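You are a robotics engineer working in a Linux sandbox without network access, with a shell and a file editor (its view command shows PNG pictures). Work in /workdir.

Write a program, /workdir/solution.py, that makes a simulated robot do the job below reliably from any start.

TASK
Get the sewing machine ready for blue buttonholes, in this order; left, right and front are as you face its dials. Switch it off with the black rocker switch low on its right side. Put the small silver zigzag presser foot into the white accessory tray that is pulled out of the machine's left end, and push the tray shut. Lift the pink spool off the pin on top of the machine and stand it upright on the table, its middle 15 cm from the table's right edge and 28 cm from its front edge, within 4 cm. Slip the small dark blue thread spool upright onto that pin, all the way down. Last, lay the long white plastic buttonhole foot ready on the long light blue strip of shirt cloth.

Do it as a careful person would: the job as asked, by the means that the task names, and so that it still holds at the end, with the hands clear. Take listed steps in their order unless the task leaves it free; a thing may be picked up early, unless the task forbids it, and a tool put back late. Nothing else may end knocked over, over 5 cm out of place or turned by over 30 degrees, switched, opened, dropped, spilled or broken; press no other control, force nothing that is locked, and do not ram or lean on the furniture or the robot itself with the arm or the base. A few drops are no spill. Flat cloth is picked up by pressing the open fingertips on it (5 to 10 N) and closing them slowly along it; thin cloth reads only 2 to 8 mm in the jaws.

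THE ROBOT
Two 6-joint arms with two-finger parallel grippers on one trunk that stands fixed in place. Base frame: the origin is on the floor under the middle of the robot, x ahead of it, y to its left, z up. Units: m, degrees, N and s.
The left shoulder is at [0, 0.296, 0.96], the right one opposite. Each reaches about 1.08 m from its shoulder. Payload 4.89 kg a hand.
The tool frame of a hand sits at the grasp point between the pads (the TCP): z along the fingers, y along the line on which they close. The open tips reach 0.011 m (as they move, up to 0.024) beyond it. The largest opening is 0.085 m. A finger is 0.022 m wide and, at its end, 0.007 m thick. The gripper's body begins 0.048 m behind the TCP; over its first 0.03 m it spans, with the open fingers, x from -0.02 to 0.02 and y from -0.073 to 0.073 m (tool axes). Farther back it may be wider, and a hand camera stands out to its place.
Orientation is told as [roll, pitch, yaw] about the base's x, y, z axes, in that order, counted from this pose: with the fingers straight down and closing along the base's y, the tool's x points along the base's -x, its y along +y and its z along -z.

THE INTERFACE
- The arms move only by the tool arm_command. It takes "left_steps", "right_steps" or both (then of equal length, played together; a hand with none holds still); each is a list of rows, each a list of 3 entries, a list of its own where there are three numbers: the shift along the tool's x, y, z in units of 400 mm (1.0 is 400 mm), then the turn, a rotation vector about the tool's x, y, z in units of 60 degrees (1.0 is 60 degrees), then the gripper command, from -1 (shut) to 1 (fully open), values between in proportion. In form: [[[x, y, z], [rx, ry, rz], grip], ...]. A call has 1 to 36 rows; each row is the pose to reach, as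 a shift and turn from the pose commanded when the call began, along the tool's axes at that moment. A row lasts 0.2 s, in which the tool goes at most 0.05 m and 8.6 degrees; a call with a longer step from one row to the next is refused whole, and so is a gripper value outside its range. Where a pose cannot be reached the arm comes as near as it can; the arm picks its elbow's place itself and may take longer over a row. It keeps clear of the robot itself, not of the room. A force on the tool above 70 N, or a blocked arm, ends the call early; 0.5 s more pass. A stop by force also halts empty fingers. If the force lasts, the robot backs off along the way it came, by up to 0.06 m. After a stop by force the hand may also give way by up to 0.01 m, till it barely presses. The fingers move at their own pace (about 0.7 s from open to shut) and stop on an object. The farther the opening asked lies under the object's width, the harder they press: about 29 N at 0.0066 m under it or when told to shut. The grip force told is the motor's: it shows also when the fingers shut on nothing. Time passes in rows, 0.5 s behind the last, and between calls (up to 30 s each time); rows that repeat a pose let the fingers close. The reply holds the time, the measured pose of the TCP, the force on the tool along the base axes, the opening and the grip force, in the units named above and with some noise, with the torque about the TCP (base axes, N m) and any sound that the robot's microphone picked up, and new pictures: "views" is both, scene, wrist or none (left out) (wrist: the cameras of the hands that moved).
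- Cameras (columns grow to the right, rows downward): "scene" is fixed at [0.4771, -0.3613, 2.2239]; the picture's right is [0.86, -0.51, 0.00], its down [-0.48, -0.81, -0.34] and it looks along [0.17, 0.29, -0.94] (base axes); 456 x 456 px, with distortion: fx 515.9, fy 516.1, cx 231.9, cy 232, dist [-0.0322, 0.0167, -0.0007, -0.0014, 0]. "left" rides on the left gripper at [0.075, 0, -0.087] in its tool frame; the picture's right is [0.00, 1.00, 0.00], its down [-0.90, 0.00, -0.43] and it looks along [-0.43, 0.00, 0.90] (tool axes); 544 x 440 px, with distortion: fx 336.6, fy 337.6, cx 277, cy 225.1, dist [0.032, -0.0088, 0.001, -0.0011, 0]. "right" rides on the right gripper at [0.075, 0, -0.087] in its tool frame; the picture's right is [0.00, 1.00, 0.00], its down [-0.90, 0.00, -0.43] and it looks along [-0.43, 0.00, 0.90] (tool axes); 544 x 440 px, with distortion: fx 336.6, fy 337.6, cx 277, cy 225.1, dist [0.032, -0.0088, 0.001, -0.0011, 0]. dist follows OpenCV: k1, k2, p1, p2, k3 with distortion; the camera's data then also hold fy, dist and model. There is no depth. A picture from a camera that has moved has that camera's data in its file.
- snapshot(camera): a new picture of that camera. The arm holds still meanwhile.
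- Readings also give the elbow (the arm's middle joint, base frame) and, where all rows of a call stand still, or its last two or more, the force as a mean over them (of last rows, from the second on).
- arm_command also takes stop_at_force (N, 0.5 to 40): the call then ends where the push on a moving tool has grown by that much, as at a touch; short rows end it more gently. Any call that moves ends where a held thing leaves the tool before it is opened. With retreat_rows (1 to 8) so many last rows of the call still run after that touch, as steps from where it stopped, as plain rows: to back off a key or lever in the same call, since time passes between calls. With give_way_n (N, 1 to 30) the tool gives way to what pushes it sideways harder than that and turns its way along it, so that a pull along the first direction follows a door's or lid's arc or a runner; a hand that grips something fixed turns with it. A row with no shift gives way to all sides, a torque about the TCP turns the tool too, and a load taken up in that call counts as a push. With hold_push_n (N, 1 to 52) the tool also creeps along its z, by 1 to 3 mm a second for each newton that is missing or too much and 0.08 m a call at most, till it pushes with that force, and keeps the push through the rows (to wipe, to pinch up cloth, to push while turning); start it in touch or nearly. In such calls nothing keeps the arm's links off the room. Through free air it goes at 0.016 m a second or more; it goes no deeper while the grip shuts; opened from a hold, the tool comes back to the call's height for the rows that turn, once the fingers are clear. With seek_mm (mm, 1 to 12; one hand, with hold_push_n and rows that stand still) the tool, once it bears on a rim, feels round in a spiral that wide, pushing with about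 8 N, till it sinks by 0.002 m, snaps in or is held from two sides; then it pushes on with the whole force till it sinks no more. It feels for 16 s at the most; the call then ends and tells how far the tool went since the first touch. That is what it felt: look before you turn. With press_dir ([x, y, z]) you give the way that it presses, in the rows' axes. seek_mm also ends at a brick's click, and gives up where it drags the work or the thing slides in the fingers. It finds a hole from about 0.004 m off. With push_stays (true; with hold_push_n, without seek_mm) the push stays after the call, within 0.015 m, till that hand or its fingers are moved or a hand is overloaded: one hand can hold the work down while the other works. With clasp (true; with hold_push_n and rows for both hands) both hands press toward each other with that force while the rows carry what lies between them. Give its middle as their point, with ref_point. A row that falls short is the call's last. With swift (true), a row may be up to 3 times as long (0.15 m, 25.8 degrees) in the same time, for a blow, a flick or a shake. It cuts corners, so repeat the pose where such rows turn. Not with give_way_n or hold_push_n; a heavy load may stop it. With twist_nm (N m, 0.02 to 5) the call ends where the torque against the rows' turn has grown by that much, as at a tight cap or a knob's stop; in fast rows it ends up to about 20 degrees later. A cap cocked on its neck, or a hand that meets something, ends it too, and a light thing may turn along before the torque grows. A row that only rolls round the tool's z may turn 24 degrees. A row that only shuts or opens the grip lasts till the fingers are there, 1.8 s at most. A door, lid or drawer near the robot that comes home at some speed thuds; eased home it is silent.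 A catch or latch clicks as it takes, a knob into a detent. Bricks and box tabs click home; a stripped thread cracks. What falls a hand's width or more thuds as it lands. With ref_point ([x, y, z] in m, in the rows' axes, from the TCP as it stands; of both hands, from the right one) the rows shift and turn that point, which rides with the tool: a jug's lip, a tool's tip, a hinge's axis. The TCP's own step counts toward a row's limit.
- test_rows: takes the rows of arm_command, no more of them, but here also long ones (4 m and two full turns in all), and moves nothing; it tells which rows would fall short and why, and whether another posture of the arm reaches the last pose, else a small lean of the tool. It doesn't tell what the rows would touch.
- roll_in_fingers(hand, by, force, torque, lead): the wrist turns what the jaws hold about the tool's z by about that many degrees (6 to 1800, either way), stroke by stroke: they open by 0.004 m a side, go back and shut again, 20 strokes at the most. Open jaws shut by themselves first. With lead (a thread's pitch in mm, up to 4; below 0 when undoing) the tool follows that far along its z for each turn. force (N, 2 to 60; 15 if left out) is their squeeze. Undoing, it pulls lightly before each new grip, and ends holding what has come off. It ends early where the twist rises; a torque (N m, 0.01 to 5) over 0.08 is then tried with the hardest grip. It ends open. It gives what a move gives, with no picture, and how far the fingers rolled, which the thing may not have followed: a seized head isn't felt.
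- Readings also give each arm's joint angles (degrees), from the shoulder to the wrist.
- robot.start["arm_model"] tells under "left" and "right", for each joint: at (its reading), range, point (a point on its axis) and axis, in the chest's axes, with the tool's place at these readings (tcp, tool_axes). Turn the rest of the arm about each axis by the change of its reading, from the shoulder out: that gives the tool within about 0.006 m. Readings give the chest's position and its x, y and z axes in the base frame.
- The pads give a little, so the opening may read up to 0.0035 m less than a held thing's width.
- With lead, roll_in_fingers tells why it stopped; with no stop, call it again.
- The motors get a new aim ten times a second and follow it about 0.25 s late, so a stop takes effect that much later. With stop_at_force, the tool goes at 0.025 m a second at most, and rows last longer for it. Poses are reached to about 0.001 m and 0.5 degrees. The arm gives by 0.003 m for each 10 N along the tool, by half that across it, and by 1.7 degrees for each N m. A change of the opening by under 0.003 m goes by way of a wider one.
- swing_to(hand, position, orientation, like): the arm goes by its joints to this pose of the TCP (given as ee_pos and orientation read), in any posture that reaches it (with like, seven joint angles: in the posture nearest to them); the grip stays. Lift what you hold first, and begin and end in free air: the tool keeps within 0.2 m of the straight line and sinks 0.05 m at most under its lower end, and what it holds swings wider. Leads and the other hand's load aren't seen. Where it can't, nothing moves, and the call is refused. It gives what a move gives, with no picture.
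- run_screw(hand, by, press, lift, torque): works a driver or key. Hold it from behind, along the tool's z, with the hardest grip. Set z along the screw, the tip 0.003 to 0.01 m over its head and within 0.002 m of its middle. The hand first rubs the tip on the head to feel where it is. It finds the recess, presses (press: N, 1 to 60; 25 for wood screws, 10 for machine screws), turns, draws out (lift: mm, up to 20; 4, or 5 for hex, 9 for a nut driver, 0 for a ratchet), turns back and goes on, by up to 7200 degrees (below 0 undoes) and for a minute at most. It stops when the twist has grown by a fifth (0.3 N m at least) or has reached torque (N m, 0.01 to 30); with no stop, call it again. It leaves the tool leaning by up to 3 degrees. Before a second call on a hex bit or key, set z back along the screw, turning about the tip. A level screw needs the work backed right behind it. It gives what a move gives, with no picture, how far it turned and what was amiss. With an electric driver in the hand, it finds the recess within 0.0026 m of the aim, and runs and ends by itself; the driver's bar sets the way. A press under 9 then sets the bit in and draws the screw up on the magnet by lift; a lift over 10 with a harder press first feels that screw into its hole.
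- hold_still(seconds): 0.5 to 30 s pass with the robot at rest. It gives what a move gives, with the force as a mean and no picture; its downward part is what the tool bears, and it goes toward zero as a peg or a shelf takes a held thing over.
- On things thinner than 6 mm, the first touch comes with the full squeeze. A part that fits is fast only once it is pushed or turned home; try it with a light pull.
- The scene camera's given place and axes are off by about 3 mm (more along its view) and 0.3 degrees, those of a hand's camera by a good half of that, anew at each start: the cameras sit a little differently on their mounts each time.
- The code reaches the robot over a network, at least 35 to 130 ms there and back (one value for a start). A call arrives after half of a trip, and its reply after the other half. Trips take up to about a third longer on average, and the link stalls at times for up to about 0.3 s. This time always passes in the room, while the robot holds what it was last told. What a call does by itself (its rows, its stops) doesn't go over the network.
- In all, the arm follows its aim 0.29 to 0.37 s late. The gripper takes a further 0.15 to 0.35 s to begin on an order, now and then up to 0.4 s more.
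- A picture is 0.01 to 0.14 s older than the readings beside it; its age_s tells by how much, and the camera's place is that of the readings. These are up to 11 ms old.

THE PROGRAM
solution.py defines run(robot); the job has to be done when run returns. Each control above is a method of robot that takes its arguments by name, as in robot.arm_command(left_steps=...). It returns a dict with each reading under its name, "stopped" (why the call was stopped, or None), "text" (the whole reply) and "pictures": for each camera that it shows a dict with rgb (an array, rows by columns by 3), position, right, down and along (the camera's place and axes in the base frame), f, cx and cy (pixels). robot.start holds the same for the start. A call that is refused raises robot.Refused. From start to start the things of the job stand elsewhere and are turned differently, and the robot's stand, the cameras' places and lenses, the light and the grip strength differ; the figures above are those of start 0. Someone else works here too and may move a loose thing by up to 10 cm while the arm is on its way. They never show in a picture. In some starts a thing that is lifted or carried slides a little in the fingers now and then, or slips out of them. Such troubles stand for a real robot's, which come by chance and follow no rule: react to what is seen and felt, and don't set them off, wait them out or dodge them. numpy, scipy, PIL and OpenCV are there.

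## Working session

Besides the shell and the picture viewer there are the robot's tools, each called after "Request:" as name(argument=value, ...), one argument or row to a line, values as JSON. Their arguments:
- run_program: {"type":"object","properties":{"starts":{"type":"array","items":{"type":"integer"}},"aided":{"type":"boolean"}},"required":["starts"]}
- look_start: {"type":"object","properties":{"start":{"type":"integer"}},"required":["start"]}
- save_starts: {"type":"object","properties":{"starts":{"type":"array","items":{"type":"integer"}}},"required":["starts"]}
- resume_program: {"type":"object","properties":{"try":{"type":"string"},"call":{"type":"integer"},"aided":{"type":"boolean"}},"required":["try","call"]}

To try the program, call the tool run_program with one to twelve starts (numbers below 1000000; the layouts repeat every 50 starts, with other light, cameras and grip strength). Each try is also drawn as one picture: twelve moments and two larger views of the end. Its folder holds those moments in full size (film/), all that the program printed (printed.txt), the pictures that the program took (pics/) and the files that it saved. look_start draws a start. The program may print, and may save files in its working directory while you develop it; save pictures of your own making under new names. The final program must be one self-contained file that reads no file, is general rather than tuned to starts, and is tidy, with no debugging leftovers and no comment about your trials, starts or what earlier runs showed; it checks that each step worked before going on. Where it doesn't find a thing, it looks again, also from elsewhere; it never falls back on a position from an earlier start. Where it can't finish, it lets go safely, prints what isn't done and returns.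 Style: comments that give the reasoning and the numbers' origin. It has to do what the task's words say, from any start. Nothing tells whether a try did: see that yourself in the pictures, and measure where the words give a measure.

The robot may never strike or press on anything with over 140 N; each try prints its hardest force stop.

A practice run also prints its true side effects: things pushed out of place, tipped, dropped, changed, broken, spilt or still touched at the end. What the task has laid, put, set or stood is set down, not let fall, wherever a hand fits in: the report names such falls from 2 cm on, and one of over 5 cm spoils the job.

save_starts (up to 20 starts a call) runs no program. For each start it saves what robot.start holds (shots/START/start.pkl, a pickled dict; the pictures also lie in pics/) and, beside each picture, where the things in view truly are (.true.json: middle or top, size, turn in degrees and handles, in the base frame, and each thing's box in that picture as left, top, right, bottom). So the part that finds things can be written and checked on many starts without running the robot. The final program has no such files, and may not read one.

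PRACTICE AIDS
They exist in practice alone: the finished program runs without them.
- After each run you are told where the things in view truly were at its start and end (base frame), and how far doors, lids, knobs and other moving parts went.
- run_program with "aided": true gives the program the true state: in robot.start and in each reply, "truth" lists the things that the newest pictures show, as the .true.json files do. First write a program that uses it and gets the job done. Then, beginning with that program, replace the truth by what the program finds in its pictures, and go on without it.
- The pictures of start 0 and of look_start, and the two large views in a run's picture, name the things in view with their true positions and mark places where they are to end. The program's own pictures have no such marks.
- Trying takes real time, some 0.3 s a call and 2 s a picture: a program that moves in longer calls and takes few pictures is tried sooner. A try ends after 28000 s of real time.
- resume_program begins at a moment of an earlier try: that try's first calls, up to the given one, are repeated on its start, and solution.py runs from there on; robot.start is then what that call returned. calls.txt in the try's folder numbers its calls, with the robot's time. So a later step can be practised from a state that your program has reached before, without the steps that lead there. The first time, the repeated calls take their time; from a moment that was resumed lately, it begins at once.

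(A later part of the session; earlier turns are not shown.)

View /workdir/v/a.png

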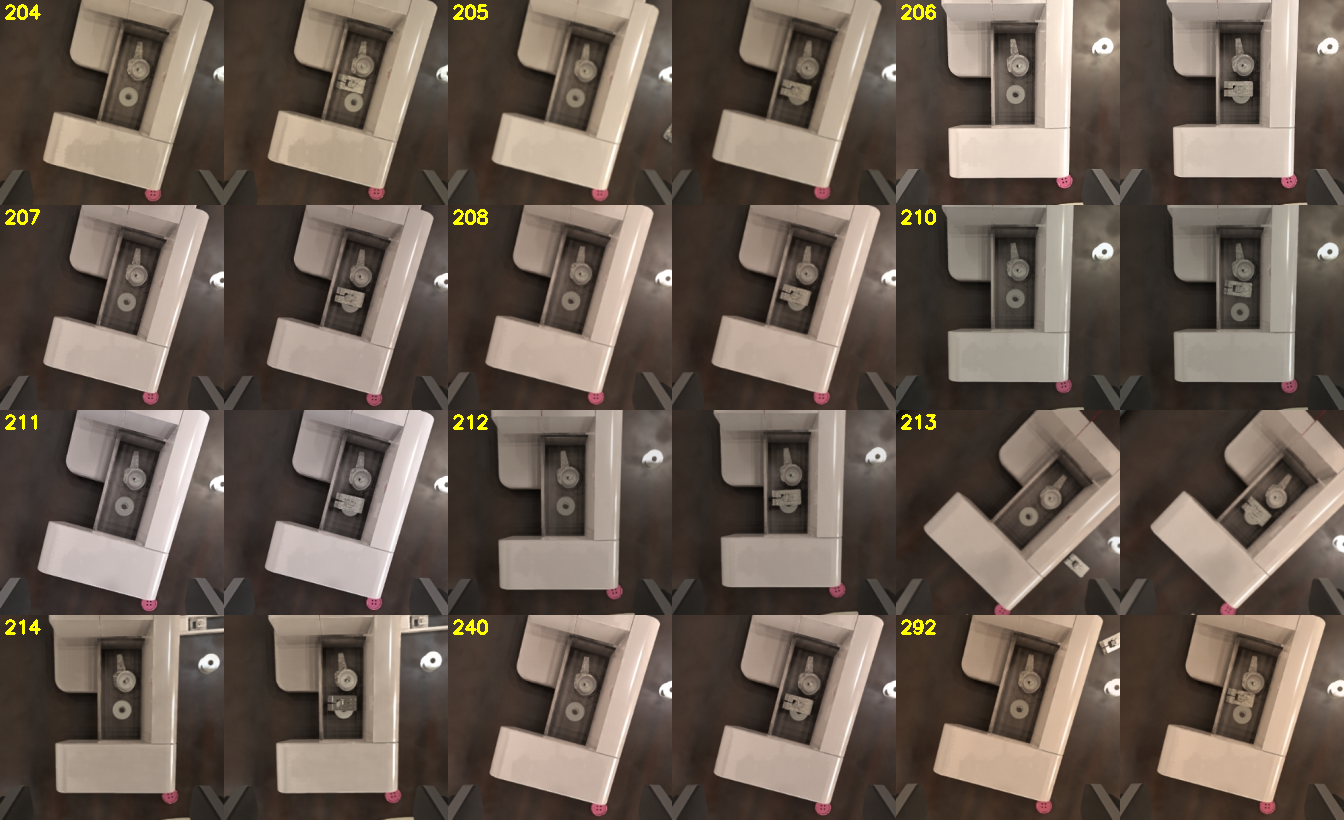

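View /workdir/v/b.png

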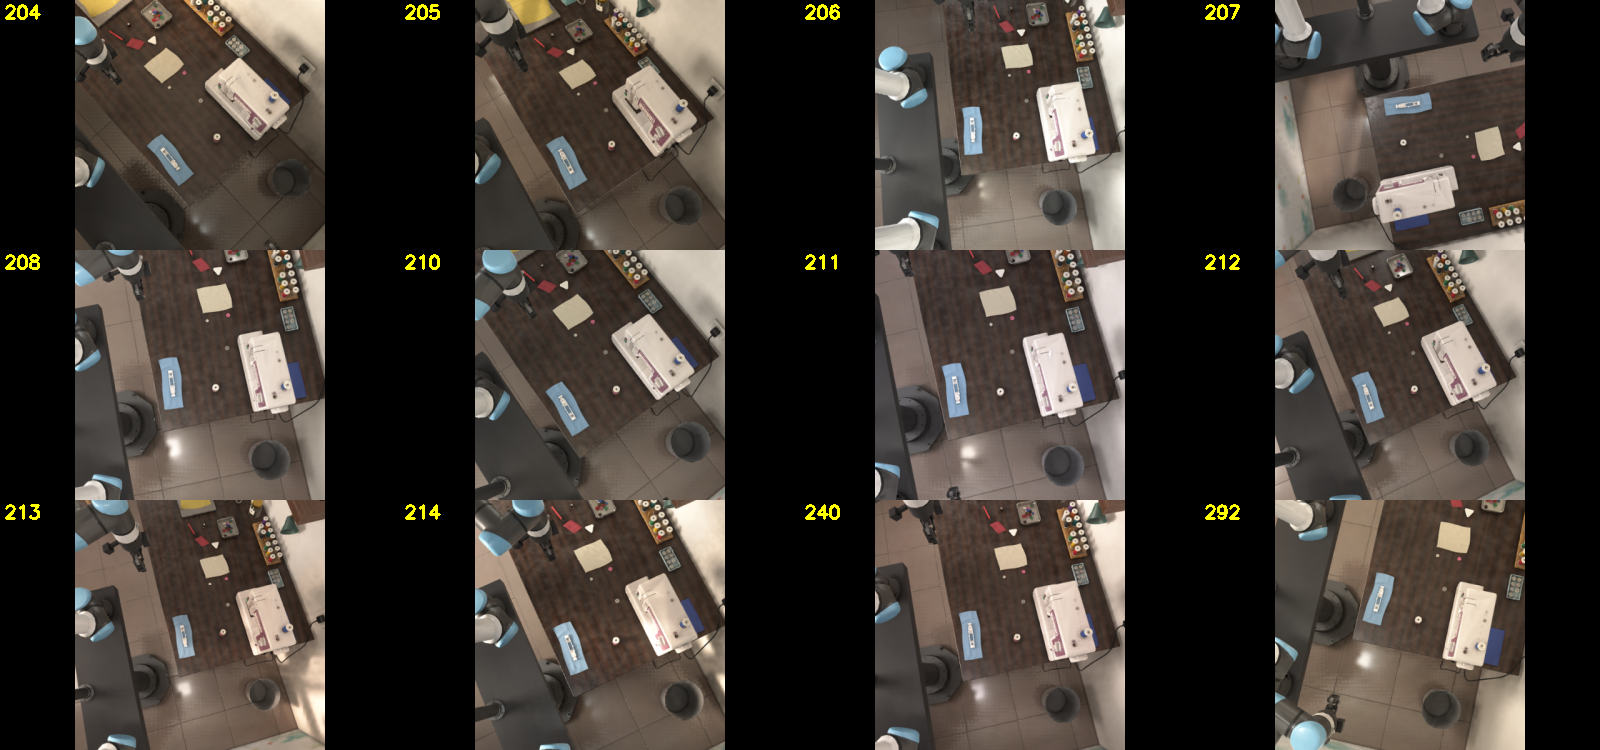

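```bash
cd /workdir && md5sum solution.py final_1510.py && wc -l solution.py && ls src && ls -d tries/057* 2>/dev/null | head -20; ls | head -100
```

```text
6d6f63ebbd6c7964ee0c5595c782961b  solution.py
6d6f63ebbd6c7964ee0c5595c782961b  final_1510.py
2257 solution.py
00_head.py
10_picture.py
20_arm.py
25_room.py
30_hand.py
40_machine.py
42_parts.py
44_spools.py
45_things.py
50_job.py
aided.py
calib.pkl
calib_test.py
dev.py
e0.py
e1.py
e10.py
e11.py
e169.py
e172.py
e190.py
e192.py
e2.py
e3.py
e4.py
e5.py
e6.py
e7.py
e8.py
e9.py
e_drag.py
e_none.py
e_res.py
ev.sh
final_0715.py
final_1425.py
final_1510.py
geo.py
held.py
kin.py
learn.py
mk.sh
mont.py
pics
probe.py
reach.py
rep.py
runlog.py
runs
sets.py
setup.py
short.sh
shots
solution.py
spy.py
src
src_bak_0200
src_bak_0340
src_bak_0510
src_bak_0620
src_bak_1230
start0
t1.py
t10.py
t11.py
t12.py
t13.py
t13b.py
t14.py
t15.py
t16.py
t17.py
t18.py
t2.py
t20.py
t21.py
t22.py
t23.py
t24.py
t25.py
t26.py
t27.py
t28.py
t29.py
t3.py
t30.py
t31.py
t32.py
t33.py
t34.py
t35.py
t36.py
t37.py
t4.py
t40.py
t41.py
t42.py
t43.py
t44.py
t5.py
t6.py
t7.py
t8.py
t9.py
tab.py
toes.pkl
tray_set.pkl
truth.py
unused.py
v
```

```bash
cd /workdir && ls runs | tail -15; cat rep.py | head -40; cat mont.py; cat held.py | head -40; wc -l src/*
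```

```text
053_start203
055_start190
056_start192
057_start204
057_start205
057_start206
057_start207
057_start208
057_start210
057_start211
057_start212
057_start213
057_start214
057_start240
057_start292
def rep(f,a,b):
    f='/workdir/src/'+f if '/' not in f else f
    s=open(f).read(); assert s.count(a)==1,(f,a,s.count(a)); open(f,'w').write(s.replace(a,b))
import sys,cv2,numpy as np
def mont(ims,cols,out,scale=1):
    h=max(i.shape[0] for i in ims); w=max(i.shape[1] for i in ims)
    rows=(len(ims)+cols-1)//cols
    M=np.zeros((rows*h,cols*w,3),np.uint8)
    for k,i in enumerate(ims):
        if i.ndim==2: i=cv2.cvtColor(i,cv2.COLOR_GRAY2BGR)
        M[k//cols*h:k//cols*h+i.shape[0],k%cols*w:k%cols*w+i.shape[1]]=i
    if scale!=1: M=cv2.resize(M,None,fx=scale,fy=scale,interpolation=cv2.INTER_CUBIC if scale>1 else cv2.INTER_AREA)
    cv2.imwrite(out,M)
if __name__=='__main__':
    out,cols,scale=sys.argv[1],int(sys.argv[2]),float(sys.argv[3])
    mont([cv2.imread(f) for f in sys.argv[4:]],cols,out,scale)
import json,cv2,glob,numpy as np,importlib.util,sys
def load(path='/workdir/final_0715.py'):
    sp=importlib.util.spec_from_file_location('S',path); S=importlib.util.module_from_spec(sp); sp.loader.exec_module(S); return S
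def data(f):
    d=json.load(open(f[:-4]+'.json')); d['rgb']=cv2.imread(f)[...,::-1]; return d
def mount(S,d,side='right'):
    for f in sorted(glob.glob(f'{d}/pics/*_{side}.png'))[1:]:
        m=S.find_mount_error(S.Picture(data(f)))
        if m is not None: return m
   130 src/00_head.py
   154 src/10_picture.py
   120 src/20_arm.py
    86 src/25_room.py
   328 src/30_hand.py
   137 src/40_machine.py
    59 src/42_parts.py
   164 src/44_spools.py
   224 src/45_things.py
   855 src/50_job.py
  2257 total
```

```bash
cd /workdir && cat src/50_job.py
```

```text
# ---------------------------------------------------------------------------------------------
# The job
# ---------------------------------------------------------------------------------------------

TRIES = 8                      # for each step
HOVER = 0.07                   # the last look at a foot is taken from this far above the grip
LOW = 0.018                    # things are carried this high over the table, clear of the feet and the bobbin
TOUCH = 2.5                    # N, about four times the force reading's noise
PINK_PLACE = vec(0.28, 0.15, TABLE_Z)   # in the table's frame, as the task gives it

# A foot is taken from straight above, across its width: (width, places along it with the best first).
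# On the zigzag foot the pads have to cover the upturned toes: held by its flat sole alone, it rolls
# over. On the buttonhole foot they keep off the tabs.
FOOT_GRIPS = {ZIGZAG: (0.016, [0.005]), BUTTONHOLE: (0.0208, [0.011, 0.025, 0.04, -0.046])}
FOOT_PLAY = 0.014              # the fingers open by this much more than a foot's width
SLIDE_OPENING = 0.004          # the two tips then span a little more than the zigzag foot's width
SPOOL_WIDTH, SPOOL_PLAY = 0.028, 0.018   # the opening on the thread; this much more leaves 8 mm beside each flange
SPOOL_OPENING = SPOOL_WIDTH + SPOOL_PLAY
OVER_PIN = PIN_TIP_Z - PIN_SEAT_Z + 0.009   # the lift that takes a spool clear of the pin
SPOOL_TILTS = (52, 56, 60)
FALLEN_TILTS = (58, 64, 70, 75)   # flatter than that, the hand's body would meet the table
UNSEEN = "unseen thing"        # in the room's things: what the fingertips have met
SEARCH_PLACES = ((0.27, 0.3), (0.27, 0.12), (0.1, 0.2), (0.15, 0.45), (0.38, 0.48), (0.58, 0.5), (0.2, 0.7))


def spool_grip(spool, azimuth, tilt):
    """A spool is taken above its middle with slanted fingers. The steeper they are, the better they
    clear what lies on the table; from a tilt of 50 degrees on, the camera sees both the top and the
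    lower end of the spool, and the flatter they are, the farther the arm reaches at the pin."""
    return putting(vec(0, 0, 0.01), spool.p + 0.036 * UP, tool_axes(tilt, azimuth, 180))


def before(grip):
    """Where the hand waits above a spool's grip."""
    return grip.raised(0.06).backed(0.03)


def over_ground(grip, width, ground):
    """The grip, drawn back as far as it takes for the pads to stay 1.5 mm over this height."""
    pads = np.vstack([gripper_balls(opening)[0] for opening in (width, width + SPOOL_PLAY)])
    low = np.min(grip(pads[:, :3])[:, 2] - 1.4 * pads[:, 3]) - ground - 0.0015   # their corners stand out of the balls
    return grip.backed(min(low, 0) / grip.R[2, 2])


def lean(frame):
    return math.degrees(math.acos(np.clip(frame.R[2, 2], -1, 1)))


def upright(hand, place, share=1.0):
    """The tool pose that brings the held spool's underside to `place` and takes its lean out."""
    spool = hand.pose @ hand.held
    axis = unit(np.cross(spool.R[:, 2], UP) + 1e-12)
    return putting(hand.held.p, place, spin(share * lean(spool) * axis) @ hand.pose.R)


def ring(middle, radius):
    return middle + rim(radius, 0, range(0, 360, 30))[:, 0]


def distance(a, b):
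    return np.linalg.norm((a - b)[:2])


def best(options, score, least=-math.inf):
    """The option with the highest score, if that is over `least`; else None."""
    scores = [score(option) for option in options]
    return options[np.argmax(scores)] if len(scores) and max(scores) > least else None


class Job:
    def __init__(self, robot):
        self.room = Room()
        self.left, self.right = Hand(robot, "left", self.room), Hand(robot, "right", self.room)
        self.left.other, self.right.other = self.right, self.left
        self.on_table = {ZIGZAG, BUTTONHOLE, BLUE, CLOTH}
        self.seen = {}          # the frames of loose things, where they were last seen
        self.fallen = set()     # the things that have got away and have not been taken up again
        self.empty_tray = None  # what look_at_tray gave before the zigzag foot was fetched
        self.spool_hand = None  # the hand that serves the pin,
        self.spool_tilt = None  # and the tilt of its fingers there
        self.best_tilt = SPOOL_TILTS[0]

    def use(self, hand):
        hand.other.park()
        return hand

    def free_ways(self, hand, routes, goal):
        """The free ones of these routes for the held thing, as tool poses that end with the goal. A route's
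        places are in the machine's frame."""
        ways = [[putting(hand.held.p, self.room.machine(place), goal.R) for place in route] + [goal] for route in routes]
        return [way for way in ways if hand.is_free(way, min(0.005, hand.gap([goal]) - 0.001))]

    # ----- looking -----

    def note(self, picture):
        """Take down where the picture shows the loose things, and give these."""
        things = TableView(picture, self.room, self.on_table).things
        for name, frame in things.items():
            self.place(name, frame)
        return things

    def place(self, name, frame):
        self.seen[name] = frame
        if name != CLOTH:
            self.room.things[name] = thing_balls(name, frame)

    def find(self, hand, name):
        """Look for a thing where it was last seen, and then all over the table, with either hand."""
        reach, far = (0.13, 0.42) if name == CLOTH else (0.07, 0.3)
        places = [self.seen[name].p] if name in self.seen else []
        places += [self.room.table([x, y, TABLE_Z]) for x, y in SEARCH_PLACES]
        # A spool's thread shows only in a slanted view, and the lamp's glare moves with the view.
        slants = [unit(vec(-0.5, 0, 1)), UP] if name in THREAD_RADIUS else [UP, unit(vec(-0.5, 0, 1))]
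        for place, slant in [(places[0], slant) for slant in slants] + [(p, s) for s in slants for p in places[1:]]:
            for looker in (hand, hand.other):
                try:
                    things = self.note(self.use(looker).look(ring(place, reach), far, self.room.machine.R @ slant))
                except Unreachable:
                    continue
                if name in things:
                    self.use(hand)
                    return things[name]
                break
        self.fallen.add(name)
        raise Trouble(f"the {name} is nowhere to be seen on the table")

    def look_again(self, hand, name):
        """Where a thing is now that the hand is near: someone may have moved it meanwhile. If glare or the
        picture's edge spoils this view, the hand looks from elsewhere and comes back."""
        here = hand.aim
        if name not in self.note(hand.picture()):
            self.find(hand, name)
            hand.travel(here)
        return self.seen[name]

    def survey(self):
        """Find the machine, the table's edges and what lies about."""
        room, pictures = self.room, []
        # Nothing is known yet, so the hands stay at their start height, far over the table.
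        for azimuth in (0, 30, -30):
            for hand, y in ((self.left, 0.28), (self.right, -0.24)):
                hand.travel(Pose(vec(0.45, y, 1.28), tool_axes(35, azimuth)))
                pictures.append(hand.picture())
            room.machine = find_machine(pictures[-2:])
            if room.machine is not None:
                break
        else:
            raise Trouble("the sewing machine is nowhere to be seen")
        hand = self.use(self.right)
        close = hand.look(room.machine(PANEL_EDGES[::6, 0]), 0.38, room.machine.R @ unit(vec(-1, 0, 1)))
        room.machine = fit_machine([close], room.machine, [8, 5, 3, 2]) or room.machine
        pictures = []
        corner = room.machine(grid(np.linspace(-0.55, -0.15, 5), np.linspace(-0.11, 0.25, 5), TABLE_Z))
        for far, slant in ((0.5, (0, -0.2)), (0.46, (0.1, 0.25)), (0.56, (-0.2, 0)), (0.42, (0.2, -0.3))):
            pictures.append(hand.look(corner, far, room.machine.R @ unit(vec(*slant, 1))))
            room.table = find_table(pictures, room.machine) if len(pictures) > 1 else None
            if room.table is not None:
                break
        else:
            raise Trouble("the table's edges are not to be seen")
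        for picture in pictures:
            self.note(picture)
        for name in (CLOTH, BUTTONHOLE, BLUE):   # the hands have to keep clear of these from the first step on
            if name not in self.seen:
                self.find(hand, name)

    # ----- the switch -----

    def switch_off(self):
        """Press the rocker's O with one corner of the shut fingers, which leaves the I half free."""
        hand, machine = self.use(self.right), self.room.machine
        corner, inward = vec(-FINGER_HALF_WIDTH, FINGER_THICKNESS, tip_length(0)), machine.R[:, 1]
        press = best([putting(corner, machine(SWITCH_OFF), machine.R @ tool_axes(45, azimuth)) for azimuth in (50, 60, 70)],
                     lambda pose: min(0.004, hand.gap([pose.backed(0.05), pose.backed(0.012)], 0)), 0)
        if press is None:
            raise Trouble("the switch is out of reach")
        hand.open_to(WIDEST)
        hand.travel(press.backed(0.08))
        rocker = find_rocker(hand.picture(), machine)
        if rocker is None:
            picture = hand.look(machine(SWITCH_OFF - [0, 0.03, 0]), 0.2, machine.R @ unit(vec(-1, -1, 0.7)))
            rocker = find_rocker(picture, machine)
            hand.travel(press.backed(0.08))
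        if rocker is None:
            raise Trouble("the switch is not to be seen")
        mark, on = rocker
        if on:
            press = putting(corner, mark - 0.001 * machine.R[:, 0] - 0.003 * UP, press.R)   # low, for leverage
            hand.open_to(0)
            hand.settle(press.shifted(-0.012 * inward), 0.0012)
            hand.feel(press.shifted(0.008 * inward), 8, 0.001)   # it rocks over at about 4 N, after 3 mm
            clicked = hand.clicked
            hand.line(press.shifted(-0.02 * inward))
            hand.line(press.backed(0.08))
            hand.open_to(WIDEST)
            rocker = find_rocker(hand.picture(), machine)
            if rocker[1] if rocker else not clicked:
                raise Trouble("the switch has not rocked over")

    # ----- the feet -----

    def foot_grip(self, hand, name, foot):
        """The best free pose for taking a foot, with the open tips on the table; or None."""
        width, places = FOOT_GRIPS[name]
        tips = vec(0, 0, tip_length(width + FOOT_PLAY))
        # With the zigzag foot's heel on the camera's side, the fingers stay off the tray's high front cover.
        options = [(putting(tips, foot([along, 0, 0]), tool_axes(0, foot.yaw + flip)),
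                    rank + 10 * (name == ZIGZAG and flip > 0)) for rank, along in enumerate(places) for flip in (0, 180)]

        def score(option):
            pose, rank = option
            gap = min(hand.gap([pose, pose.raised(0.035)], width + FOOT_PLAY, (name, "other arm")),
                      hand.gap([pose.raised(HOVER)], WIDEST, (name, "other arm")))
            return -1 if gap < 0.002 else 1 + min(gap, 0.008) - 0.001 * rank - 1e-6 * hand.effort(pose)

        option = best(options, score, 0)
        return option and option[0]

    def by_cloth(self, place):
        return np.all(np.abs(self.seen[CLOTH].local(place)[:2]) < CLOTH_SIZE / 2 + 0.025)

    def ways_out(self, hand, name, foot):
        """Shifts that slide a foot past its neighbours to where it can be taken; short ones first."""
        # Toward the robot if it can be; from between two things it comes out only along its own length.
        azimuths = [*(self.room.machine.yaw + vec(180, 150, -150, 120, -120, 90, -90, 60, -60, 0)), foot.yaw + 180, foot.yaw]
        for length, azimuth in itertools.product((0.03, 0.045, 0.06, 0.08), azimuths):
            shift = length * heading(azimuth)
            gaps = [self.room.gap(foot_balls(foot.shifted(share * shift), name), NO_LOAD, (name,))
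                    for share in np.linspace(0, 1, round(length / 0.005) + 1)]
            if (min(gaps) > min(gaps[0] - 0.001, 0.005) and gaps[-1] > 0.02 and not self.by_cloth(foot.p + shift)
                    and self.foot_grip(hand, name, foot.shifted(shift))):
                yield shift

    def slide_clear(self, hand, name, foot):
        """Slide a foot to where there is room for the hand."""
        tips = tip_length(SLIDE_OPENING)

        def rakes(shift):
            """The fingertips stand on the table a little behind the foot, and the hand leans over it.
            The flatter the fingers, the less room they take back there."""
            azimuth = azimuth_of(-shift)
            along, across, _ = level_pose(*foot.p, azimuth).local(foot_balls(foot, name)[:, :3]).T
            rear = along[np.abs(across) < 0.014].max() + 0.003   # the balls' middles lie 3 mm inside the foot
            spots = [foot.p + (rear + play) * heading(azimuth) for play in (0.005, 0.002)]
            return [putting(vec(side * FINGER_HALF_WIDTH, 0, tips), spot, tool_axes(tilt, azimuth, roll))
                    for spot in spots if not self.by_cloth(spot)
                    for tilt in (15, 5, 30, 45, 55) for side, roll in ((1, 0), (-1, 180))]

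        # On its back they hold less well, as they may skid. Steep fingers press best; flat ones reach a foot
        # that lies against the machine.
        back = foot([0.025 if name == BUTTONHOLE else 0, 0, 0.006])
        steep = [putting(vec(0.008, 0, tips), back, tool_axes(20, azimuth)) for azimuth in (0, -30, 30, -60, 60)]
        flat = [putting(vec(-0.01, 0, tips), back - off * heading(azimuth), tool_axes(68, azimuth, 180))
                for off in (0, 0.004) for azimuth in (0, -30, 30, -60, 60)]

        def room(press):
            poses = [press.backed(0.09)] + [press.shifted(share * shift) for share in np.linspace(0, 1, 6)]
            return min(0.006, hand.gap(poses, SLIDE_OPENING, (name,)))

        shifts = list(self.ways_out(hand, name, foot))
        for shift, presses in [(s, rakes(s)) for s in shifts] + [(s, p) for s in shifts for p in (steep, flat)]:
            press = best(presses, room, 0.002)
            if press is not None:
                break
        else:
            raise Trouble(f"there is no room to take the {name}")
        hand.travel(press.backed(0.09))
        if distance(self.look_again(hand, name).p, foot.p) > 0.004:
            return
        hand.open_to(SLIDE_OPENING)
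        hand.line(press.raised(0.015))
        hand.feel(press.raised(-0.008), TOUCH, 0.001)
        hand.slide(shift)
        hand.line(hand.aim.raised(0.003))
        hand.open_to(SLIDE_OPENING + 0.005)   # so that nothing comes up wedged between the tips
        hand.line(hand.aim.backed(0.09))
        self.place(name, foot.shifted(shift))

    def take_foot(self, hand, name):
        """Grip a foot, with the tips on the table."""
        width, foot = FOOT_GRIPS[name][0], self.find(hand, name)
        for _ in range(TRIES):
            aimed = self.foot_grip(hand, name, foot)
            if aimed is None:
< truncated lines 285-559 >
        self.place(name, level_pose(*place, 0))
        return self.look_again(hand, name)

    def grip_from_above(self, name, spool, grips, width):
        """Take a spool with the hand and the grip that have most room. Gives the hand, or None if none is free."""
        opening = width + SPOOL_PLAY

        def score(option):
            hand, (rank, grip) = option
            gap = hand.gap([grip, grip.backed(0.04), grip.backed(0.08)], opening, (name, "other arm"))
            return -1 if gap < 0.002 else 1 + min(gap, 0.008) - 0.0005 * rank - 1e-6 * hand.effort(grip)

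        option = best(list(itertools.product((self.left, self.right), grips)), score, 0)
        if option is None:
            return None
        hand, grip = self.use(option[0]), option[1][1]
        hand.open_to(WIDEST)
        for far in (0.08, 0.13):
            hand.travel(grip.backed(far))
            picture = hand.picture()
            seen = fit_lying_spool(picture, spool, name) if lean(spool) > 45 else seek_flange(picture, spool, 0.005)
            if seen is not None:
                break
        shift = seen and (seen(SPOOL_MIDDLE) - spool(SPOOL_MIDDLE)) * [1, 1, 0]
        if seen is None or np.linalg.norm(shift) > 0.008 or abs(seen.R[:, 2] @ spool.R[:, 2]) < 0.97:
            raise Trouble(f"the {name} is not where it was seen")
        hand.open_to(opening)
        hand.line(grip.shifted(shift).backed(0.045))
        if hand.feel(grip.shifted(shift), TOUCH, 0.004):
            raise Blocked(name, hand.under_tips())
        self.shut_on_spool(hand, name, grip.inverse() @ spool, width)
        return hand

    def label_up(self, name, spool):
        """A lying spool's frame with its z toward the end that bears the label, which is its top."""
        for end in sorted((spool, end_for_end(spool)), key=lambda end: end.R[0, 2]):   # the one facing the robot first
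            for hand in (self.left, self.right) if end.R[1, 2] > 0 else (self.right, self.left):
                try:
                    picture = self.use(hand).look(end(ring(SPOOL_HEIGHT * UP, SPOOL_RADIUS)), 0.19, unit(end.R[:, 2] + UP))
                except Unreachable:
                    continue
                contrast = label_contrast(picture, end)
                if contrast is not None:   # the print reads 0.14 to 0.28, the bare end 0.08 at most
                    return end if contrast > 0.11 else end_for_end(end)
        return spool

    def stand_up(self, name, spool):
        """Stand a spool that has fallen over. The hand takes it slanted along its axis, the way it would
        take it if the table were a wall."""
        for _ in range(2):
            spool = self.label_up(name, spool)
            # The fingertips stay 2 mm over the table, or pass over a foot that lies alongside.
            grips = [(rank + 4 * (up > 0.005), (spool @ spool_grip(BASE, 0, tilt)).raised(up))
                     for rank, tilt in enumerate(FALLEN_TILTS) for up in (0.0045, 0.011)]
            hand = self.grip_from_above(name, spool, grips, SPOOL_WIDTH)
            if hand is not None:
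                hand.line(hand.aim.raised(LOW))
                return self.stand_spool(hand)
            spool = self.shift_spool(name, spool)
        raise Trouble(f"there is no room to stand the {name} up")

    def shift_spool(self, name, spool):
        """Take a spool from above, as it stands or lies, to where there is room round it."""
        if lean(spool) < 45:
            point, choices = spool.p + 0.04 * UP, [(range(0, 360, 20), SPOOL_WIDTH, [0])]
        else:   # across it, where need be off its middle, or else by its ends
            along = azimuth_of(spool.R[:, 2])
            point, choices = spool(SPOOL_MIDDLE), [((along, along + 180), SPOOL_WIDTH, [0, -0.015, 0.015]),
                                                   ((along - 90, along + 90), SPOOL_HEIGHT, [0, -0.006, 0.006])]
        for azimuths, width, offsets in choices:
            grips = []
            for azimuth, off, tilt, cant in itertools.product(azimuths, offsets, (0, -15, 15, -35, 35, -55), (0, -12, 12)):
                grip = putting(vec(0, 0, 0.012), point + off * heading(azimuth), tool_axes(tilt, azimuth) @ turn("x", cant))
                grips.append(((abs(tilt) + abs(cant)) / 10 + 200 * abs(off), over_ground(grip, width, ground_under(spool))))
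            hand = self.grip_from_above(name, spool, grips, width)
            if hand is not None:
                break
        else:
            raise Trouble(f"there is no room to take the {name}")
        hand.line(hand.aim.raised(LOW))
        self.lay_aside(hand)
        return self.find(hand, name)

    def lay_aside(self, hand):
        """Set a spool that is held from above down on a spare place; a lying one with its top toward the robot."""
        name, spool = hand.holding, hand.aim @ hand.held
        height, turned = (SPOOL_RADIUS, 180 - azimuth_of(spool.R[:, 2])) if lean(spool) > 45 else (SPOOL_HEIGHT / 2, 0)
        for place, off in ((place, off) for place in self.spare_places(spool.p) for off in (0, 45, -45, 90, -90, 180)):
            end = putting(hand.held(SPOOL_MIDDLE), place + height * UP, turn("z", turned + off) @ hand.aim.R)
            if hand.gap([end, end.backed(0.08)], hand.opening + SPOOL_PLAY) > 0.005:
                break
        else:
            raise Trouble(f"there is no room to set the {name} down")
        hand.carry_low([end.raised(LOW)])
        hand.feel(end.raised(-0.012), TOUCH)
        spool = hand.pose @ hand.held
        hand.let_go(hand.opening + SPOOL_PLAY)
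        hand.line(hand.aim.backed(0.08))
        self.place(name, spool)

    def spool_on_pin(self, hand, grip):
        """The name and frame of the spool that shows on the pin, looking from above its grip."""
        hand.open_to(WIDEST)
        hand.travel(before(grip))
        for pose in (before(grip), before(grip).backed(0.03)):
            hand.line(pose)
            picture = hand.picture()
            spool = seek_flange(picture, self.room.machine.raised(PIN_SEAT_Z), 0.005)
            name = spool and spool_name(picture, spool)
            if name:
                self.room.pin_radius = SPOOL_RADIUS
                return name, spool
        self.room.pin_radius = PIN_RADIUS
        return None, None

    def take_off_machine(self, hand, name):
        """A spool that has got away may be on the machine's top. Take it from there to the table."""
        machine = self.room.machine
        top = machine(grid(np.linspace(*TOP_X, 4), np.linspace(*TOP_Y, 8), PIN_SEAT_Z + SPOOL_RADIUS))
        for side in (0, -0.6) if name in self.fallen else ():
            spool = find_on_machine(hand.look(top, 0.28, machine.R @ unit(vec(-1, side, 1.2))), machine, name)
            if spool is not None:
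                self.shift_spool(name, spool)
                break

    def grip_on_pin(self, hand, name, spool, grip):
        self.grip_spool(hand, name, spool, grip.shifted((spool.p - self.room.machine.p) * [1, 1, 0]))
        self.room.pin_radius = PIN_RADIUS

    def lift_on_pin(self, hand, end):
        """Draw the held spool slowly straight up."""
        if hand.feel(end, 10, 0.005):
            raise Trouble(f"the {hand.holding} sticks on the pin")

    def lower_on_pin(self, hand):
        for force in (4, 8):   # rubbing on the pin may end the first push early
            above = hand.pose(hand.held.p)[2] - PIN_SEAT_Z
            if above > 0.002:
                hand.feel(hand.aim.raised(-above - 0.007), force, 0.002)
        hand.let_go(SPOOL_OPENING)
        hand.line(before(hand.aim))

    def pin_ways(self, hand, over):
        """Ways for the held spool from the table to the pose over the pin. A spool that falls tips over and
        rolls. So they lead straight up, far from the table's edges, and then close over the machine's top."""
        routes = []
        for x, y in itertools.product((-0.145, -0.18), (0.14, 0.17, 0.1, 0.06)):
            beside = 0.045 * unit(vec(x, y))
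            routes.append([(x, y, TABLE_Z + LOW), (x, y, PIN_SEAT_Z + 0.012),
                           (*beside, PIN_SEAT_Z + 0.012), (*beside, PIN_SEAT_Z + OVER_PIN)])
        return self.free_ways(hand, routes, over)

    def stand_pink_spool(self):
        hand, grip = self.pin_grip()
        name, spool = self.spool_on_pin(hand, grip)
        if name == PINK:
            self.grip_on_pin(hand, PINK, spool, grip)
            over = hand.aim.raised(OVER_PIN)
            ways = self.pin_ways(hand, over)
            self.lift_on_pin(hand, over)
            for way in ways[:1]:
                for pose in way[-2::-1]:
                    hand.line(pose)
            self.correct_pink_spool(self.stand_spool(hand))
        else:
            self.on_table.add(PINK)
            self.take_off_machine(hand, PINK)
            self.correct_pink_spool()

    def correct_pink_spool(self, spool=None):
        """See that the pink spool stands on its place, and stand it there if it does not."""
        def placed():
            return lean(spool) < 45 and distance(spool.p, self.room.table(PINK_PLACE)) < 0.032

        hand = self.pin_grip()[0]
        spool = spool or self.find(hand, PINK)
        if lean(spool) > 45:
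            spool = self.stand_up(PINK, spool)
        if PINK in self.fallen or not placed():
            self.take_spool(self.use(hand), PINK, spool)
            spool = self.stand_spool(hand)
        if not placed():
            raise Trouble("the pink spool does not stand on its place")

    def mount_blue_spool(self):
        hand, grip = self.pin_grip()
        name, spool = self.spool_on_pin(hand, grip)
        if name is None:
            self.take_off_machine(hand, BLUE)
            self.take_spool(self.use(hand), BLUE)
            over = grip.raised(OVER_PIN)
            hand.hoist(self.pin_ways(hand, over), over)
            self.find_pin(hand)
        elif name == BLUE:   # it has slipped onto the pin or has stuck partway: seat it by hand
            self.grip_on_pin(hand, BLUE, spool, grip)
            self.lift_on_pin(hand, hand.aim.raised(0.02))
        if hand.holding:
            self.lower_on_pin(hand)
            name, spool = self.spool_on_pin(hand, grip)
        if name != BLUE or spool.p[2] > PIN_SEAT_Z + 0.004:
            self.fallen.add(BLUE)
            raise Trouble("the blue spool is not all the way down on the pin")
        self.on_table.remove(BLUE)

    def find_pin(self, hand):
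        """Get the held spool's hole over the pin's tip. It has only 1.4 mm of play, and the spool can shift in
        the fingers. So it is measured there before each try, and the last millimetres are found by touch."""
        length = PIN_TIP_Z - PIN_SEAT_Z
        for _ in range(3):
            if not self.measure_held(hand):
                self.best_tilt = SPOOL_TILTS[1]   # flatter fingers show more of its thread
                raise Trouble("the blue spool is not to be made out in the fingers")
            over = upright(hand, self.room.machine([0, 0, PIN_TIP_Z + 0.005]))
            if hand.gap([over, over.raised(-length)], ignore=("pin",)) < -0.005:
                raise Trouble("the blue spool has turned too far in the fingers")
            hand.settle(over, 0.001)
            if hand.feel(over.raised(-0.017), TOUCH, 0.001):
                hand.seek_down()
            # It also sinks where it slides off the tip, but then it ends a flange's radius to the side.
            hole = hand.pose(hand.held.p)
            if hole[2] < PIN_TIP_Z - 0.007 and distance(hole, self.room.machine.p) < 0.009:
                return
            hand.line(hand.aim.raised(over.p[2] - hand.aim.p[2]))
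        raise Trouble("the blue spool does not find the pin")

    # ----- when a step fails -----

    def rise(self, hand):
        """Take a hand that is among things up into free air."""
        if hand.gap_at(hand.angles, cruising=True) < TRAVEL_GAP:
            if not hand.holding and hand.grip == -1 and hand.opening > 0.002:
                hand.open_to(hand.opening + 0.008)
            hand.line(best([hand.aim.raised(up).backed(back) for up, back in ((0.07, 0), (0.05, 0.04), (0, 0.07), (0.03, 0))],
                           lambda pose: hand.gap([pose], ignore=("pin",))))

    def put_down(self, hand):
        name = hand.holding
        if name in BODY:   # back to where it lay
            end = self.seen[name] @ hand.held.inverse()
            hand.travel(end.raised(HOVER))
            self.lay_foot(hand, end)
        elif hand.held.R[0, 2] > 0.3 and hand.held.R[2, 2] < 0:   # its top is toward the camera, as in spool_grip
            self.stand_spool(hand)
        else:
            self.lay_aside(hand)

    def back_off(self):
        for hand in (self.left, self.right):
            self.rise(hand)
            if hand.holding:
                self.put_down(hand)

    def attempt(self, step):
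        """Carry out a step. Each try begins with free hands and a new look at how things stand."""
        self.room.things.pop(UNSEEN, None)
        for number in range(TRIES):
            try:
                if number:
                    self.back_off()
                return step()
            except Trouble as trouble:
                print(f"Trouble: {trouble}.")
                # What was only felt may have been the thing itself, so it counts only till a try fails otherwise.
                met = self.room.things.pop(UNSEEN, NO_LOAD)
                if isinstance(trouble, Blocked):
                    self.room.things[UNSEEN] = np.vstack([met, trouble.balls])
                if isinstance(trouble, Slipped):   # the search for it begins under where it fell
                    self.seen[trouble.name] = level_pose(*trouble.place[:2], TABLE_Z, 0)
                    self.fallen.add(trouble.name)
                if number == TRIES - 1:
                    raise


def run(robot):
    job = Job(robot)
    steps = [(job.survey, "finding the machine and the table"),
             (job.switch_off, "switching the machine off"),
             (job.stow_zigzag_foot, "putting the zigzag foot into the tray"),
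             (job.shut_tray, "shutting the tray"),
             (job.stand_pink_spool, "standing the pink spool on the table"),
             (job.mount_blue_spool, "slipping the blue spool onto the pin"),
             (job.lay_buttonhole_foot, "laying the buttonhole foot on the strip"),
             (job.correct_pink_spool, "seeing that the pink spool still stands on its place")]
    try:
        while steps:
            job.attempt(steps[0][0])
            steps.pop(0)
    except (Trouble, robot.Refused) as trouble:
        print(f"Stopped: {trouble}. Not done: {'; '.join(what for _, what in steps)}.")
    else:
        print("All steps are done.")
    for move in (job.back_off, job.left.park, job.right.park):
        try:
            job.attempt(move)
        except (Trouble, robot.Refused) as trouble:
            print(f"A hand is not clear: {trouble}.")
```

```bash
cd /workdir && sed -n 283,562p src/50_job.py
```

```text
            aimed = self.foot_grip(hand, name, foot)
            if aimed is None:
                self.slide_clear(hand, name, foot)
                foot = self.find(hand, name)
                continue
            hand.travel(aimed.raised(HOVER))
            foot = self.look_again(hand, name)
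            grip = self.foot_grip(hand, name, foot)
            if grip and distance(grip.p, aimed.p) < 0.015 and angle_between(grip, aimed) < 20:
                break
        else:
            raise Trouble(f"the {name} is not where it was seen")
        hand.open_to(width + FOOT_PLAY)
        hand.settle(grip.raised(0.015), 0.0012)
        if not hand.feel(grip.raised(-0.008), TOUCH):
            raise Trouble("the fingertips did not meet the table")
        if hand.pose.p[2] > grip.p[2] + 0.003:
            raise Blocked(name, hand.under_tips())
        # The tips stay on the table, as the zigzag foot's sole is only 2 mm thick; but they must not
        # press on the cloth, which they would pinch up. They reach 1 mm farther as they shut.
        if self.by_cloth(grip.p):
            hand.line(hand.aim.raised(0.002))
        hand.open_to(width - 0.004)   # a light grip first lets the foot turn into line
        hand.open_to(0)
        if not 0.4 * width < hand.opening < width + 0.003:
            raise Trouble(f"the fingers missed the {name}")
        hand.hold(name, grip.inverse() @ foot)
        self.room.things.pop(name)

    def lay_foot(self, hand, end):
        """From close above it, bring the tool down to `end` and leave the held foot there."""
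        name, foot = hand.holding, end @ hand.held
        hand.feel(end.raised(-0.008), TOUCH)
        if hand.pose.p[2] > end.p[2] + 0.004:   # one end hangs down: let the table turn it level
            hand.feel(end.raised(-0.008), 2 * TOUCH)
        hand.line(hand.aim.raised(0.001))
        hand.let_go(FOOT_GRIPS[name][0] + FOOT_PLAY)
        hand.line(end.raised(HOVER))
        self.place(name, foot)

    def look_at_tray(self):
        """A picture from above the tray, the place it was taken from, and where it shows the tray's end."""
        hand, machine = self.use(self.left), self.room.machine
        end = TRAY_SHUT_Y + self.room.tray_out
        along = np.linspace(max(end - 0.12, 0.25), end + 0.02, 5)
        points = machine(grid(np.linspace(-0.08, 0.02, 4), along, TRAY_TOP_Z + 0.003))
        for far, slant in ((0.19, 0), (0.25, -0.15), (0.3, -0.3)):   # never from the left, where the end face would show
            picture = hand.look(points, far, machine.R @ unit(vec(slant, 0, 1)))
            tray = find_tray(picture, machine)
            if tray is not None:
                self.room.tray_out = tray[1]
                return picture, hand.aim, machine.shifted(machine.R @ vec(tray[0], tray[1] - TRAY_TRAVEL, 0))
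        raise Trouble("the tray is not to be seen")

    def stow_zigzag_foot(self):
        hand = self.use(self.left)
        if self.empty_tray is None:
            self.empty_tray = self.look_at_tray()
        elif self.foot_in_tray():
            return
        if self.room.tray_out < TRAY_TRAVEL - 0.015:
            raise Trouble("the tray is not pulled out")
        tray = self.empty_tray[2]
        self.take_foot(hand, ZIGZAG)
        held = hand.held
        hand.line(hand.aim.raised(LOW))
        # The hand fits only between the machine's head and the tray's end cap, closing along the tray
        # and nearly upright; it leans back as little as the reach asks for.
        over, inside, down = TRAY_TOP_Z + 0.014, BIN_FLOOR_Z + 0.04, BIN_FLOOR_Z + 0.02

        def at(x, tilt, roll, z):
            return putting(held.p, tray([x, 0.303, z]), tray.R @ tool_axes(tilt, 0, roll))

        def score(option):
            gap = hand.gap([at(*option, z) for z in (over, inside, down + 0.003)], hand.opening + 0.005)
            return min(gap, 0.002) - 1e-5 * option[1] - 0.01 * abs(option[0] - np.mean(BIN_X))

        option = best(list(itertools.product((-0.043, -0.041, -0.039, -0.037), range(0, 19, 3), (0, 180))), score, -0.005)
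        if option is None:
            raise Trouble("the tray is out of reach")
        # It is hoisted far enough in front of the tray for the hand to fit in there, should it slip. The bin's
        # back wall is low. So it goes straight on down, a little off the front cover, and is lined up only there.
        routes = [[(x, y, TABLE_Z + LOW), (x, y, over)] for x in (-0.14, -0.17) for y in (0.3, 0.26, 0.34)]
        hand.hoist(self.free_ways(hand, routes, at(*option, over)), at(*option, over))
        hand.line(at(*option, inside).shifted(0.004 * tray.R[:, 0]))
        hand.settle(at(*option, inside), 0.001)
        hand.feel(at(*option, BIN_FLOOR_Z - 0.003), 3, 0.002)
        if hand.pose(held.p)[2] > down + 0.004:
            raise Trouble("the zigzag foot did not go down into the tray")
        hand.line(hand.aim.raised(0.001))
        hand.let_go(hand.opening + 0.006)
        hand.line(at(*option, over + 0.01))
        if not self.foot_in_tray():
            raise Trouble("the zigzag foot does not show in the tray")

    def foot_in_tray(self):
        empty, viewpoint, tray = self.empty_tray
        self.left.travel(viewpoint)
        self.left.open_to(WIDEST)
        # The foot covers 5 cm2, of which some may be hidden or as grey as the bin.
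        if bin_change(empty, self.left.picture(), tray) > 1e-4:
            self.on_table.discard(ZIGZAG)
        return ZIGZAG not in self.on_table

    def shut_tray(self):
        """Push the middle of the end cap, below its grip, with one corner of the shut fingers."""
        hand, machine = self.use(self.left), self.room.machine
        corner, end = vec(-FINGER_HALF_WIDTH, -FINGER_THICKNESS, tip_length(0)), TRAY_SHUT_Y + self.room.tray_out

        def at(azimuth, y):
            return putting(corner, machine([-0.035, y, 0.81]), machine.R @ tool_axes(45, azimuth))

        azimuth = best((-80, -65, -50, -35), lambda a: min(0.01, hand.gap(
            [at(a, end + 0.025).raised(0.06), at(a, end + 0.025), at(a, TRAY_SHUT_Y)], 0, ("tray",))), 0)
        if azimuth is None:
            raise Trouble("the tray's end is out of reach")
        hand.open_to(0)
        hand.travel(at(azimuth, end + 0.025).raised(0.06))
        hand.line(at(azimuth, end + 0.025))
        hand.feel(at(azimuth, TRAY_SHUT_Y - 0.009), 15, 0.004)   # it slides at a few newtons
        self.room.tray_out = machine.local(hand.pose(corner))[1] - TRAY_SHUT_Y
        hand.line(at(azimuth, TRAY_SHUT_Y + self.room.tray_out + 0.05))
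        self.look_at_tray()
        if self.room.tray_out > 0.003:
            raise Trouble("the tray has not gone all the way in")

    def lay_buttonhole_foot(self):
        foot, cloth = self.seen[BUTTONHOLE], self.seen[CLOTH]
        hand = self.use(max((self.left, self.right), key=lambda hand: (
            hand.gap([Pose(cloth.p + 0.02 * UP, FINGERS_DOWN)], ignore=("other arm",)) > 0,
            self.foot_grip(hand, BUTTONHOLE, foot) is not None, -distance(hand.arm.shoulder @ hand.arm.mirror, foot.p))))
        self.find(hand, CLOTH)
        self.take_foot(hand, BUTTONHOLE)
        hand.line(hand.aim.raised(LOW))
        cloth = self.seen[CLOTH]
        # With its guide the foot reaches from -72 to 54 mm, so its own middle goes 9 mm past the strip's.
        ends = [cloth @ level_pose(0, 0, 0.002, flip) @ level_pose(0.009, 0, 0, 0) @ hand.held.inverse() for flip in (0, 180)]
        ends = sorted((end for end in ends if hand.gap([end, end.raised(HOVER)], ignore=("other arm",)) > 0), key=hand.effort)
        if not ends:
            raise Trouble("the strip of cloth is out of reach")
        self.lay_foot(hand, ends[hand.carry_low([end.raised(LOW) for end in ends])])
        cloth, foot = self.find(hand, CLOTH), self.find(hand, BUTTONHOLE)
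        if np.any(np.abs(cloth.local(foot_balls(foot, BUTTONHOLE)[:, :3])[:, :2]) > CLOTH_SIZE / 2 - 0.008):
            raise Trouble("the buttonhole foot is not wholly on the strip")

    # ----- the spools -----

    def pin_grip(self):
        """The hand for the spools, and its grip on a spool that sits on the pin."""
        seat = self.room.machine.raised(PIN_SEAT_Z)

        def score(option):
            hand, azimuth, tilt = option
            grip = spool_grip(seat, azimuth, tilt)
            gap = hand.gap([grip, grip.raised(0.07), before(grip)], WIDEST, ("pin", "other arm"))
            if gap < 0.002:
                return -1
            # Keep the elbow bent and the roll off its limit, so that there is room for corrections.
            angles = hand.arm.joints(grip.raised(0.07))
            return (1000 * min(gap, 0.01) + min(angles[2], 50) / 5 + min(175 - abs(angles[5]), 15) / 3
                    + 5 * (angles[4] < 90) + 4 * (hand is self.right) + (8 - abs(tilt - self.best_tilt)) / 2)

        option = best(list(itertools.product((self.right, self.left), range(-90, 91, 5), SPOOL_TILTS)), score, 0)
        if option is None:
            raise Trouble("the pin is out of reach")
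        self.spool_hand, azimuth, self.spool_tilt = option
        return self.use(self.spool_hand), spool_grip(seat, azimuth, self.spool_tilt)

    def table_grips(self, hand, name, spool, tilt):
        """The free grips on a spool that stands on the table, each with a score."""
        grips = []
        for azimuth in range(-130, 131, 10):
            grip = spool_grip(spool, azimuth, tilt)
            gap = hand.gap([grip, grip.raised(0.05), before(grip)], SPOOL_OPENING, (name, "other arm"))
            if gap > 0.003:   # a millimetre of room weighs as much as 20 degrees of joint travel
                grips.append((min(gap, 0.012) - 5e-5 * hand.effort(before(grip)), grip))
        return grips

    def shut_on_spool(self, hand, name, held, width=SPOOL_WIDTH):
        hand.open_to(0)
        if abs(hand.opening - width) > 0.005:
            raise Trouble(f"the fingers missed the {name}")
        hand.hold(name, held)
        self.room.things.pop(name, None)
        self.fallen.discard(name)

    def grip_spool(self, hand, name, spool, grip):
        """Come down round the spool and shut the fingers, if it is still there then."""
        hand.open_to(SPOOL_OPENING)
        hand.line(grip.raised(0.045))
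        touched = hand.feel(grip, TOUCH, 0.005)
        there = None if touched else seek_flange(hand.picture(), spool, 0.005)
        if there is None:
            raise Trouble(f"the {name} is not between the fingers")
        hand.settle(grip.shifted((there.p - spool.p) * [1, 1, 0]), 0.0012)
        self.shut_on_spool(hand, name, grip.inverse() @ spool)

    def take_spool(self, hand, name, spool=None):
        """Lift a spool off the table."""
        spool = spool or self.find(hand, name)
        for _ in range(TRIES):
            if lean(spool) > 45:
                spool = self.stand_up(name, spool)
                self.use(hand)
            grips = self.table_grips(hand, name, spool, self.spool_tilt)
            if not grips:
                spool = self.shift_spool(name, spool)
                self.use(hand)
                continue
            grip = max(grips, key=lambda option: option[0])[1]
            hand.open_to(WIDEST)
            hand.travel(before(grip))
            aimed, spool = spool, self.look_again(hand, name)
            if distance(spool.p, aimed.p) < 0.006 and lean(spool) < 45:
                break
        else:
            raise Trouble(f"the {name} is not where it was seen")
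        self.grip_spool(hand, name, spool, grip.shifted(spool.p - aimed.p))
        hand.line(hand.aim.raised(LOW))

    def measure_held(self, hand):
        """See how the spool sits in the fingers now. Tells whether that could be made out."""
        for _ in range(2):
            spool = fit_held_spool(hand.picture(), hand.pose @ hand.held, hand.holding)
            if spool is not None:
                hand.hold(hand.holding, hand.pose.inverse() @ spool)
                return True
            hand.line(hand.aim.raised(0.01).backed(0.01))   # another background
        return False

    def room_at(self, place):
        return self.room.gap(spool_balls(level_pose(*place, 0)), NO_LOAD)

    def spare_places(self, near):
        """Places on the bare table between the cloth and the machine where the hand that serves the pin
        can take a spool; the roomy and near ones first."""
        places = self.room.table(grid(np.arange(0.17, 0.32, 0.035), np.arange(0.08, 0.45, 0.04), TABLE_Z)).reshape(-1, 3)
        for place in sorted(places, key=lambda place: 0.1 * distance(place, near) - min(self.room_at(place), 0.07)):
            if len(self.table_grips(self.spool_hand, None, level_pose(*place, 0), self.spool_tilt)) > 2:
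                yield place

    def standing_place(self, hand):
        """Where the held spool is to be stood, and the grip there. The pink goes to its own place if it can."""
        name, goal = hand.holding, self.room.table(PINK_PLACE)
        tilt = float(np.clip(180 - lean(hand.held), SPOOL_TILTS[0], FALLEN_TILTS[-1]))

        def merit(place):
            return min(0.045, self.room_at(place)) - 0.6 * distance(place, goal)

        # Of the 4 cm that the task allows, up to 2.4 serve to leave room round the other things.
        round_goal = sorted([goal] + [place for r in (0.008, 0.016, 0.024) for place in ring(goal, r)], key=merit, reverse=True)
        groups = [round_goal[:9], round_goal[9:]] if name == PINK else []
        for group in itertools.chain(groups, ([place] for place in self.spare_places(hand.pose.p))):
            options = [(score + 0.3 * merit(place), place, grip) for place in group if self.room_at(place) > 0.002
                       for score, grip in self.table_grips(hand, name, level_pose(*place, 0), tilt)]
            if options:
                return max(options, key=lambda option: option[0])[1:]
        raise Trouble(f"there is no room to stand the {name}")

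    def stand_spool(self, hand):
        """Stand the held spool on the table, and give its frame as it is seen afterwards."""
        name = hand.holding
        place, grip = self.standing_place(hand)
        if lean(hand.aim @ hand.held) > 45:
            hand.carry_high(grip.raised(HOVER))
        else:
            hand.carry_low([grip.raised(LOW)])
        self.measure_held(hand)
        ends = (upright(hand, place, share) for share in (1, 0.7, 0.4, 0))
        end = next((end for end in ends if hand.gap([end, before(end)], SPOOL_OPENING) > 0.002), grip)
        hand.line(end.raised(0.012))
        if not hand.feel(end.raised(-0.016), TOUCH):
            raise Trouble(f"the {name} did not meet the table")
        hand.let_go(SPOOL_OPENING)
        hand.line(before(hand.aim))
        hand.open_to(WIDEST)
        self.on_table.add(name)
        self.place(name, level_pose(*place, 0))
        return self.look_again(hand, name)
```

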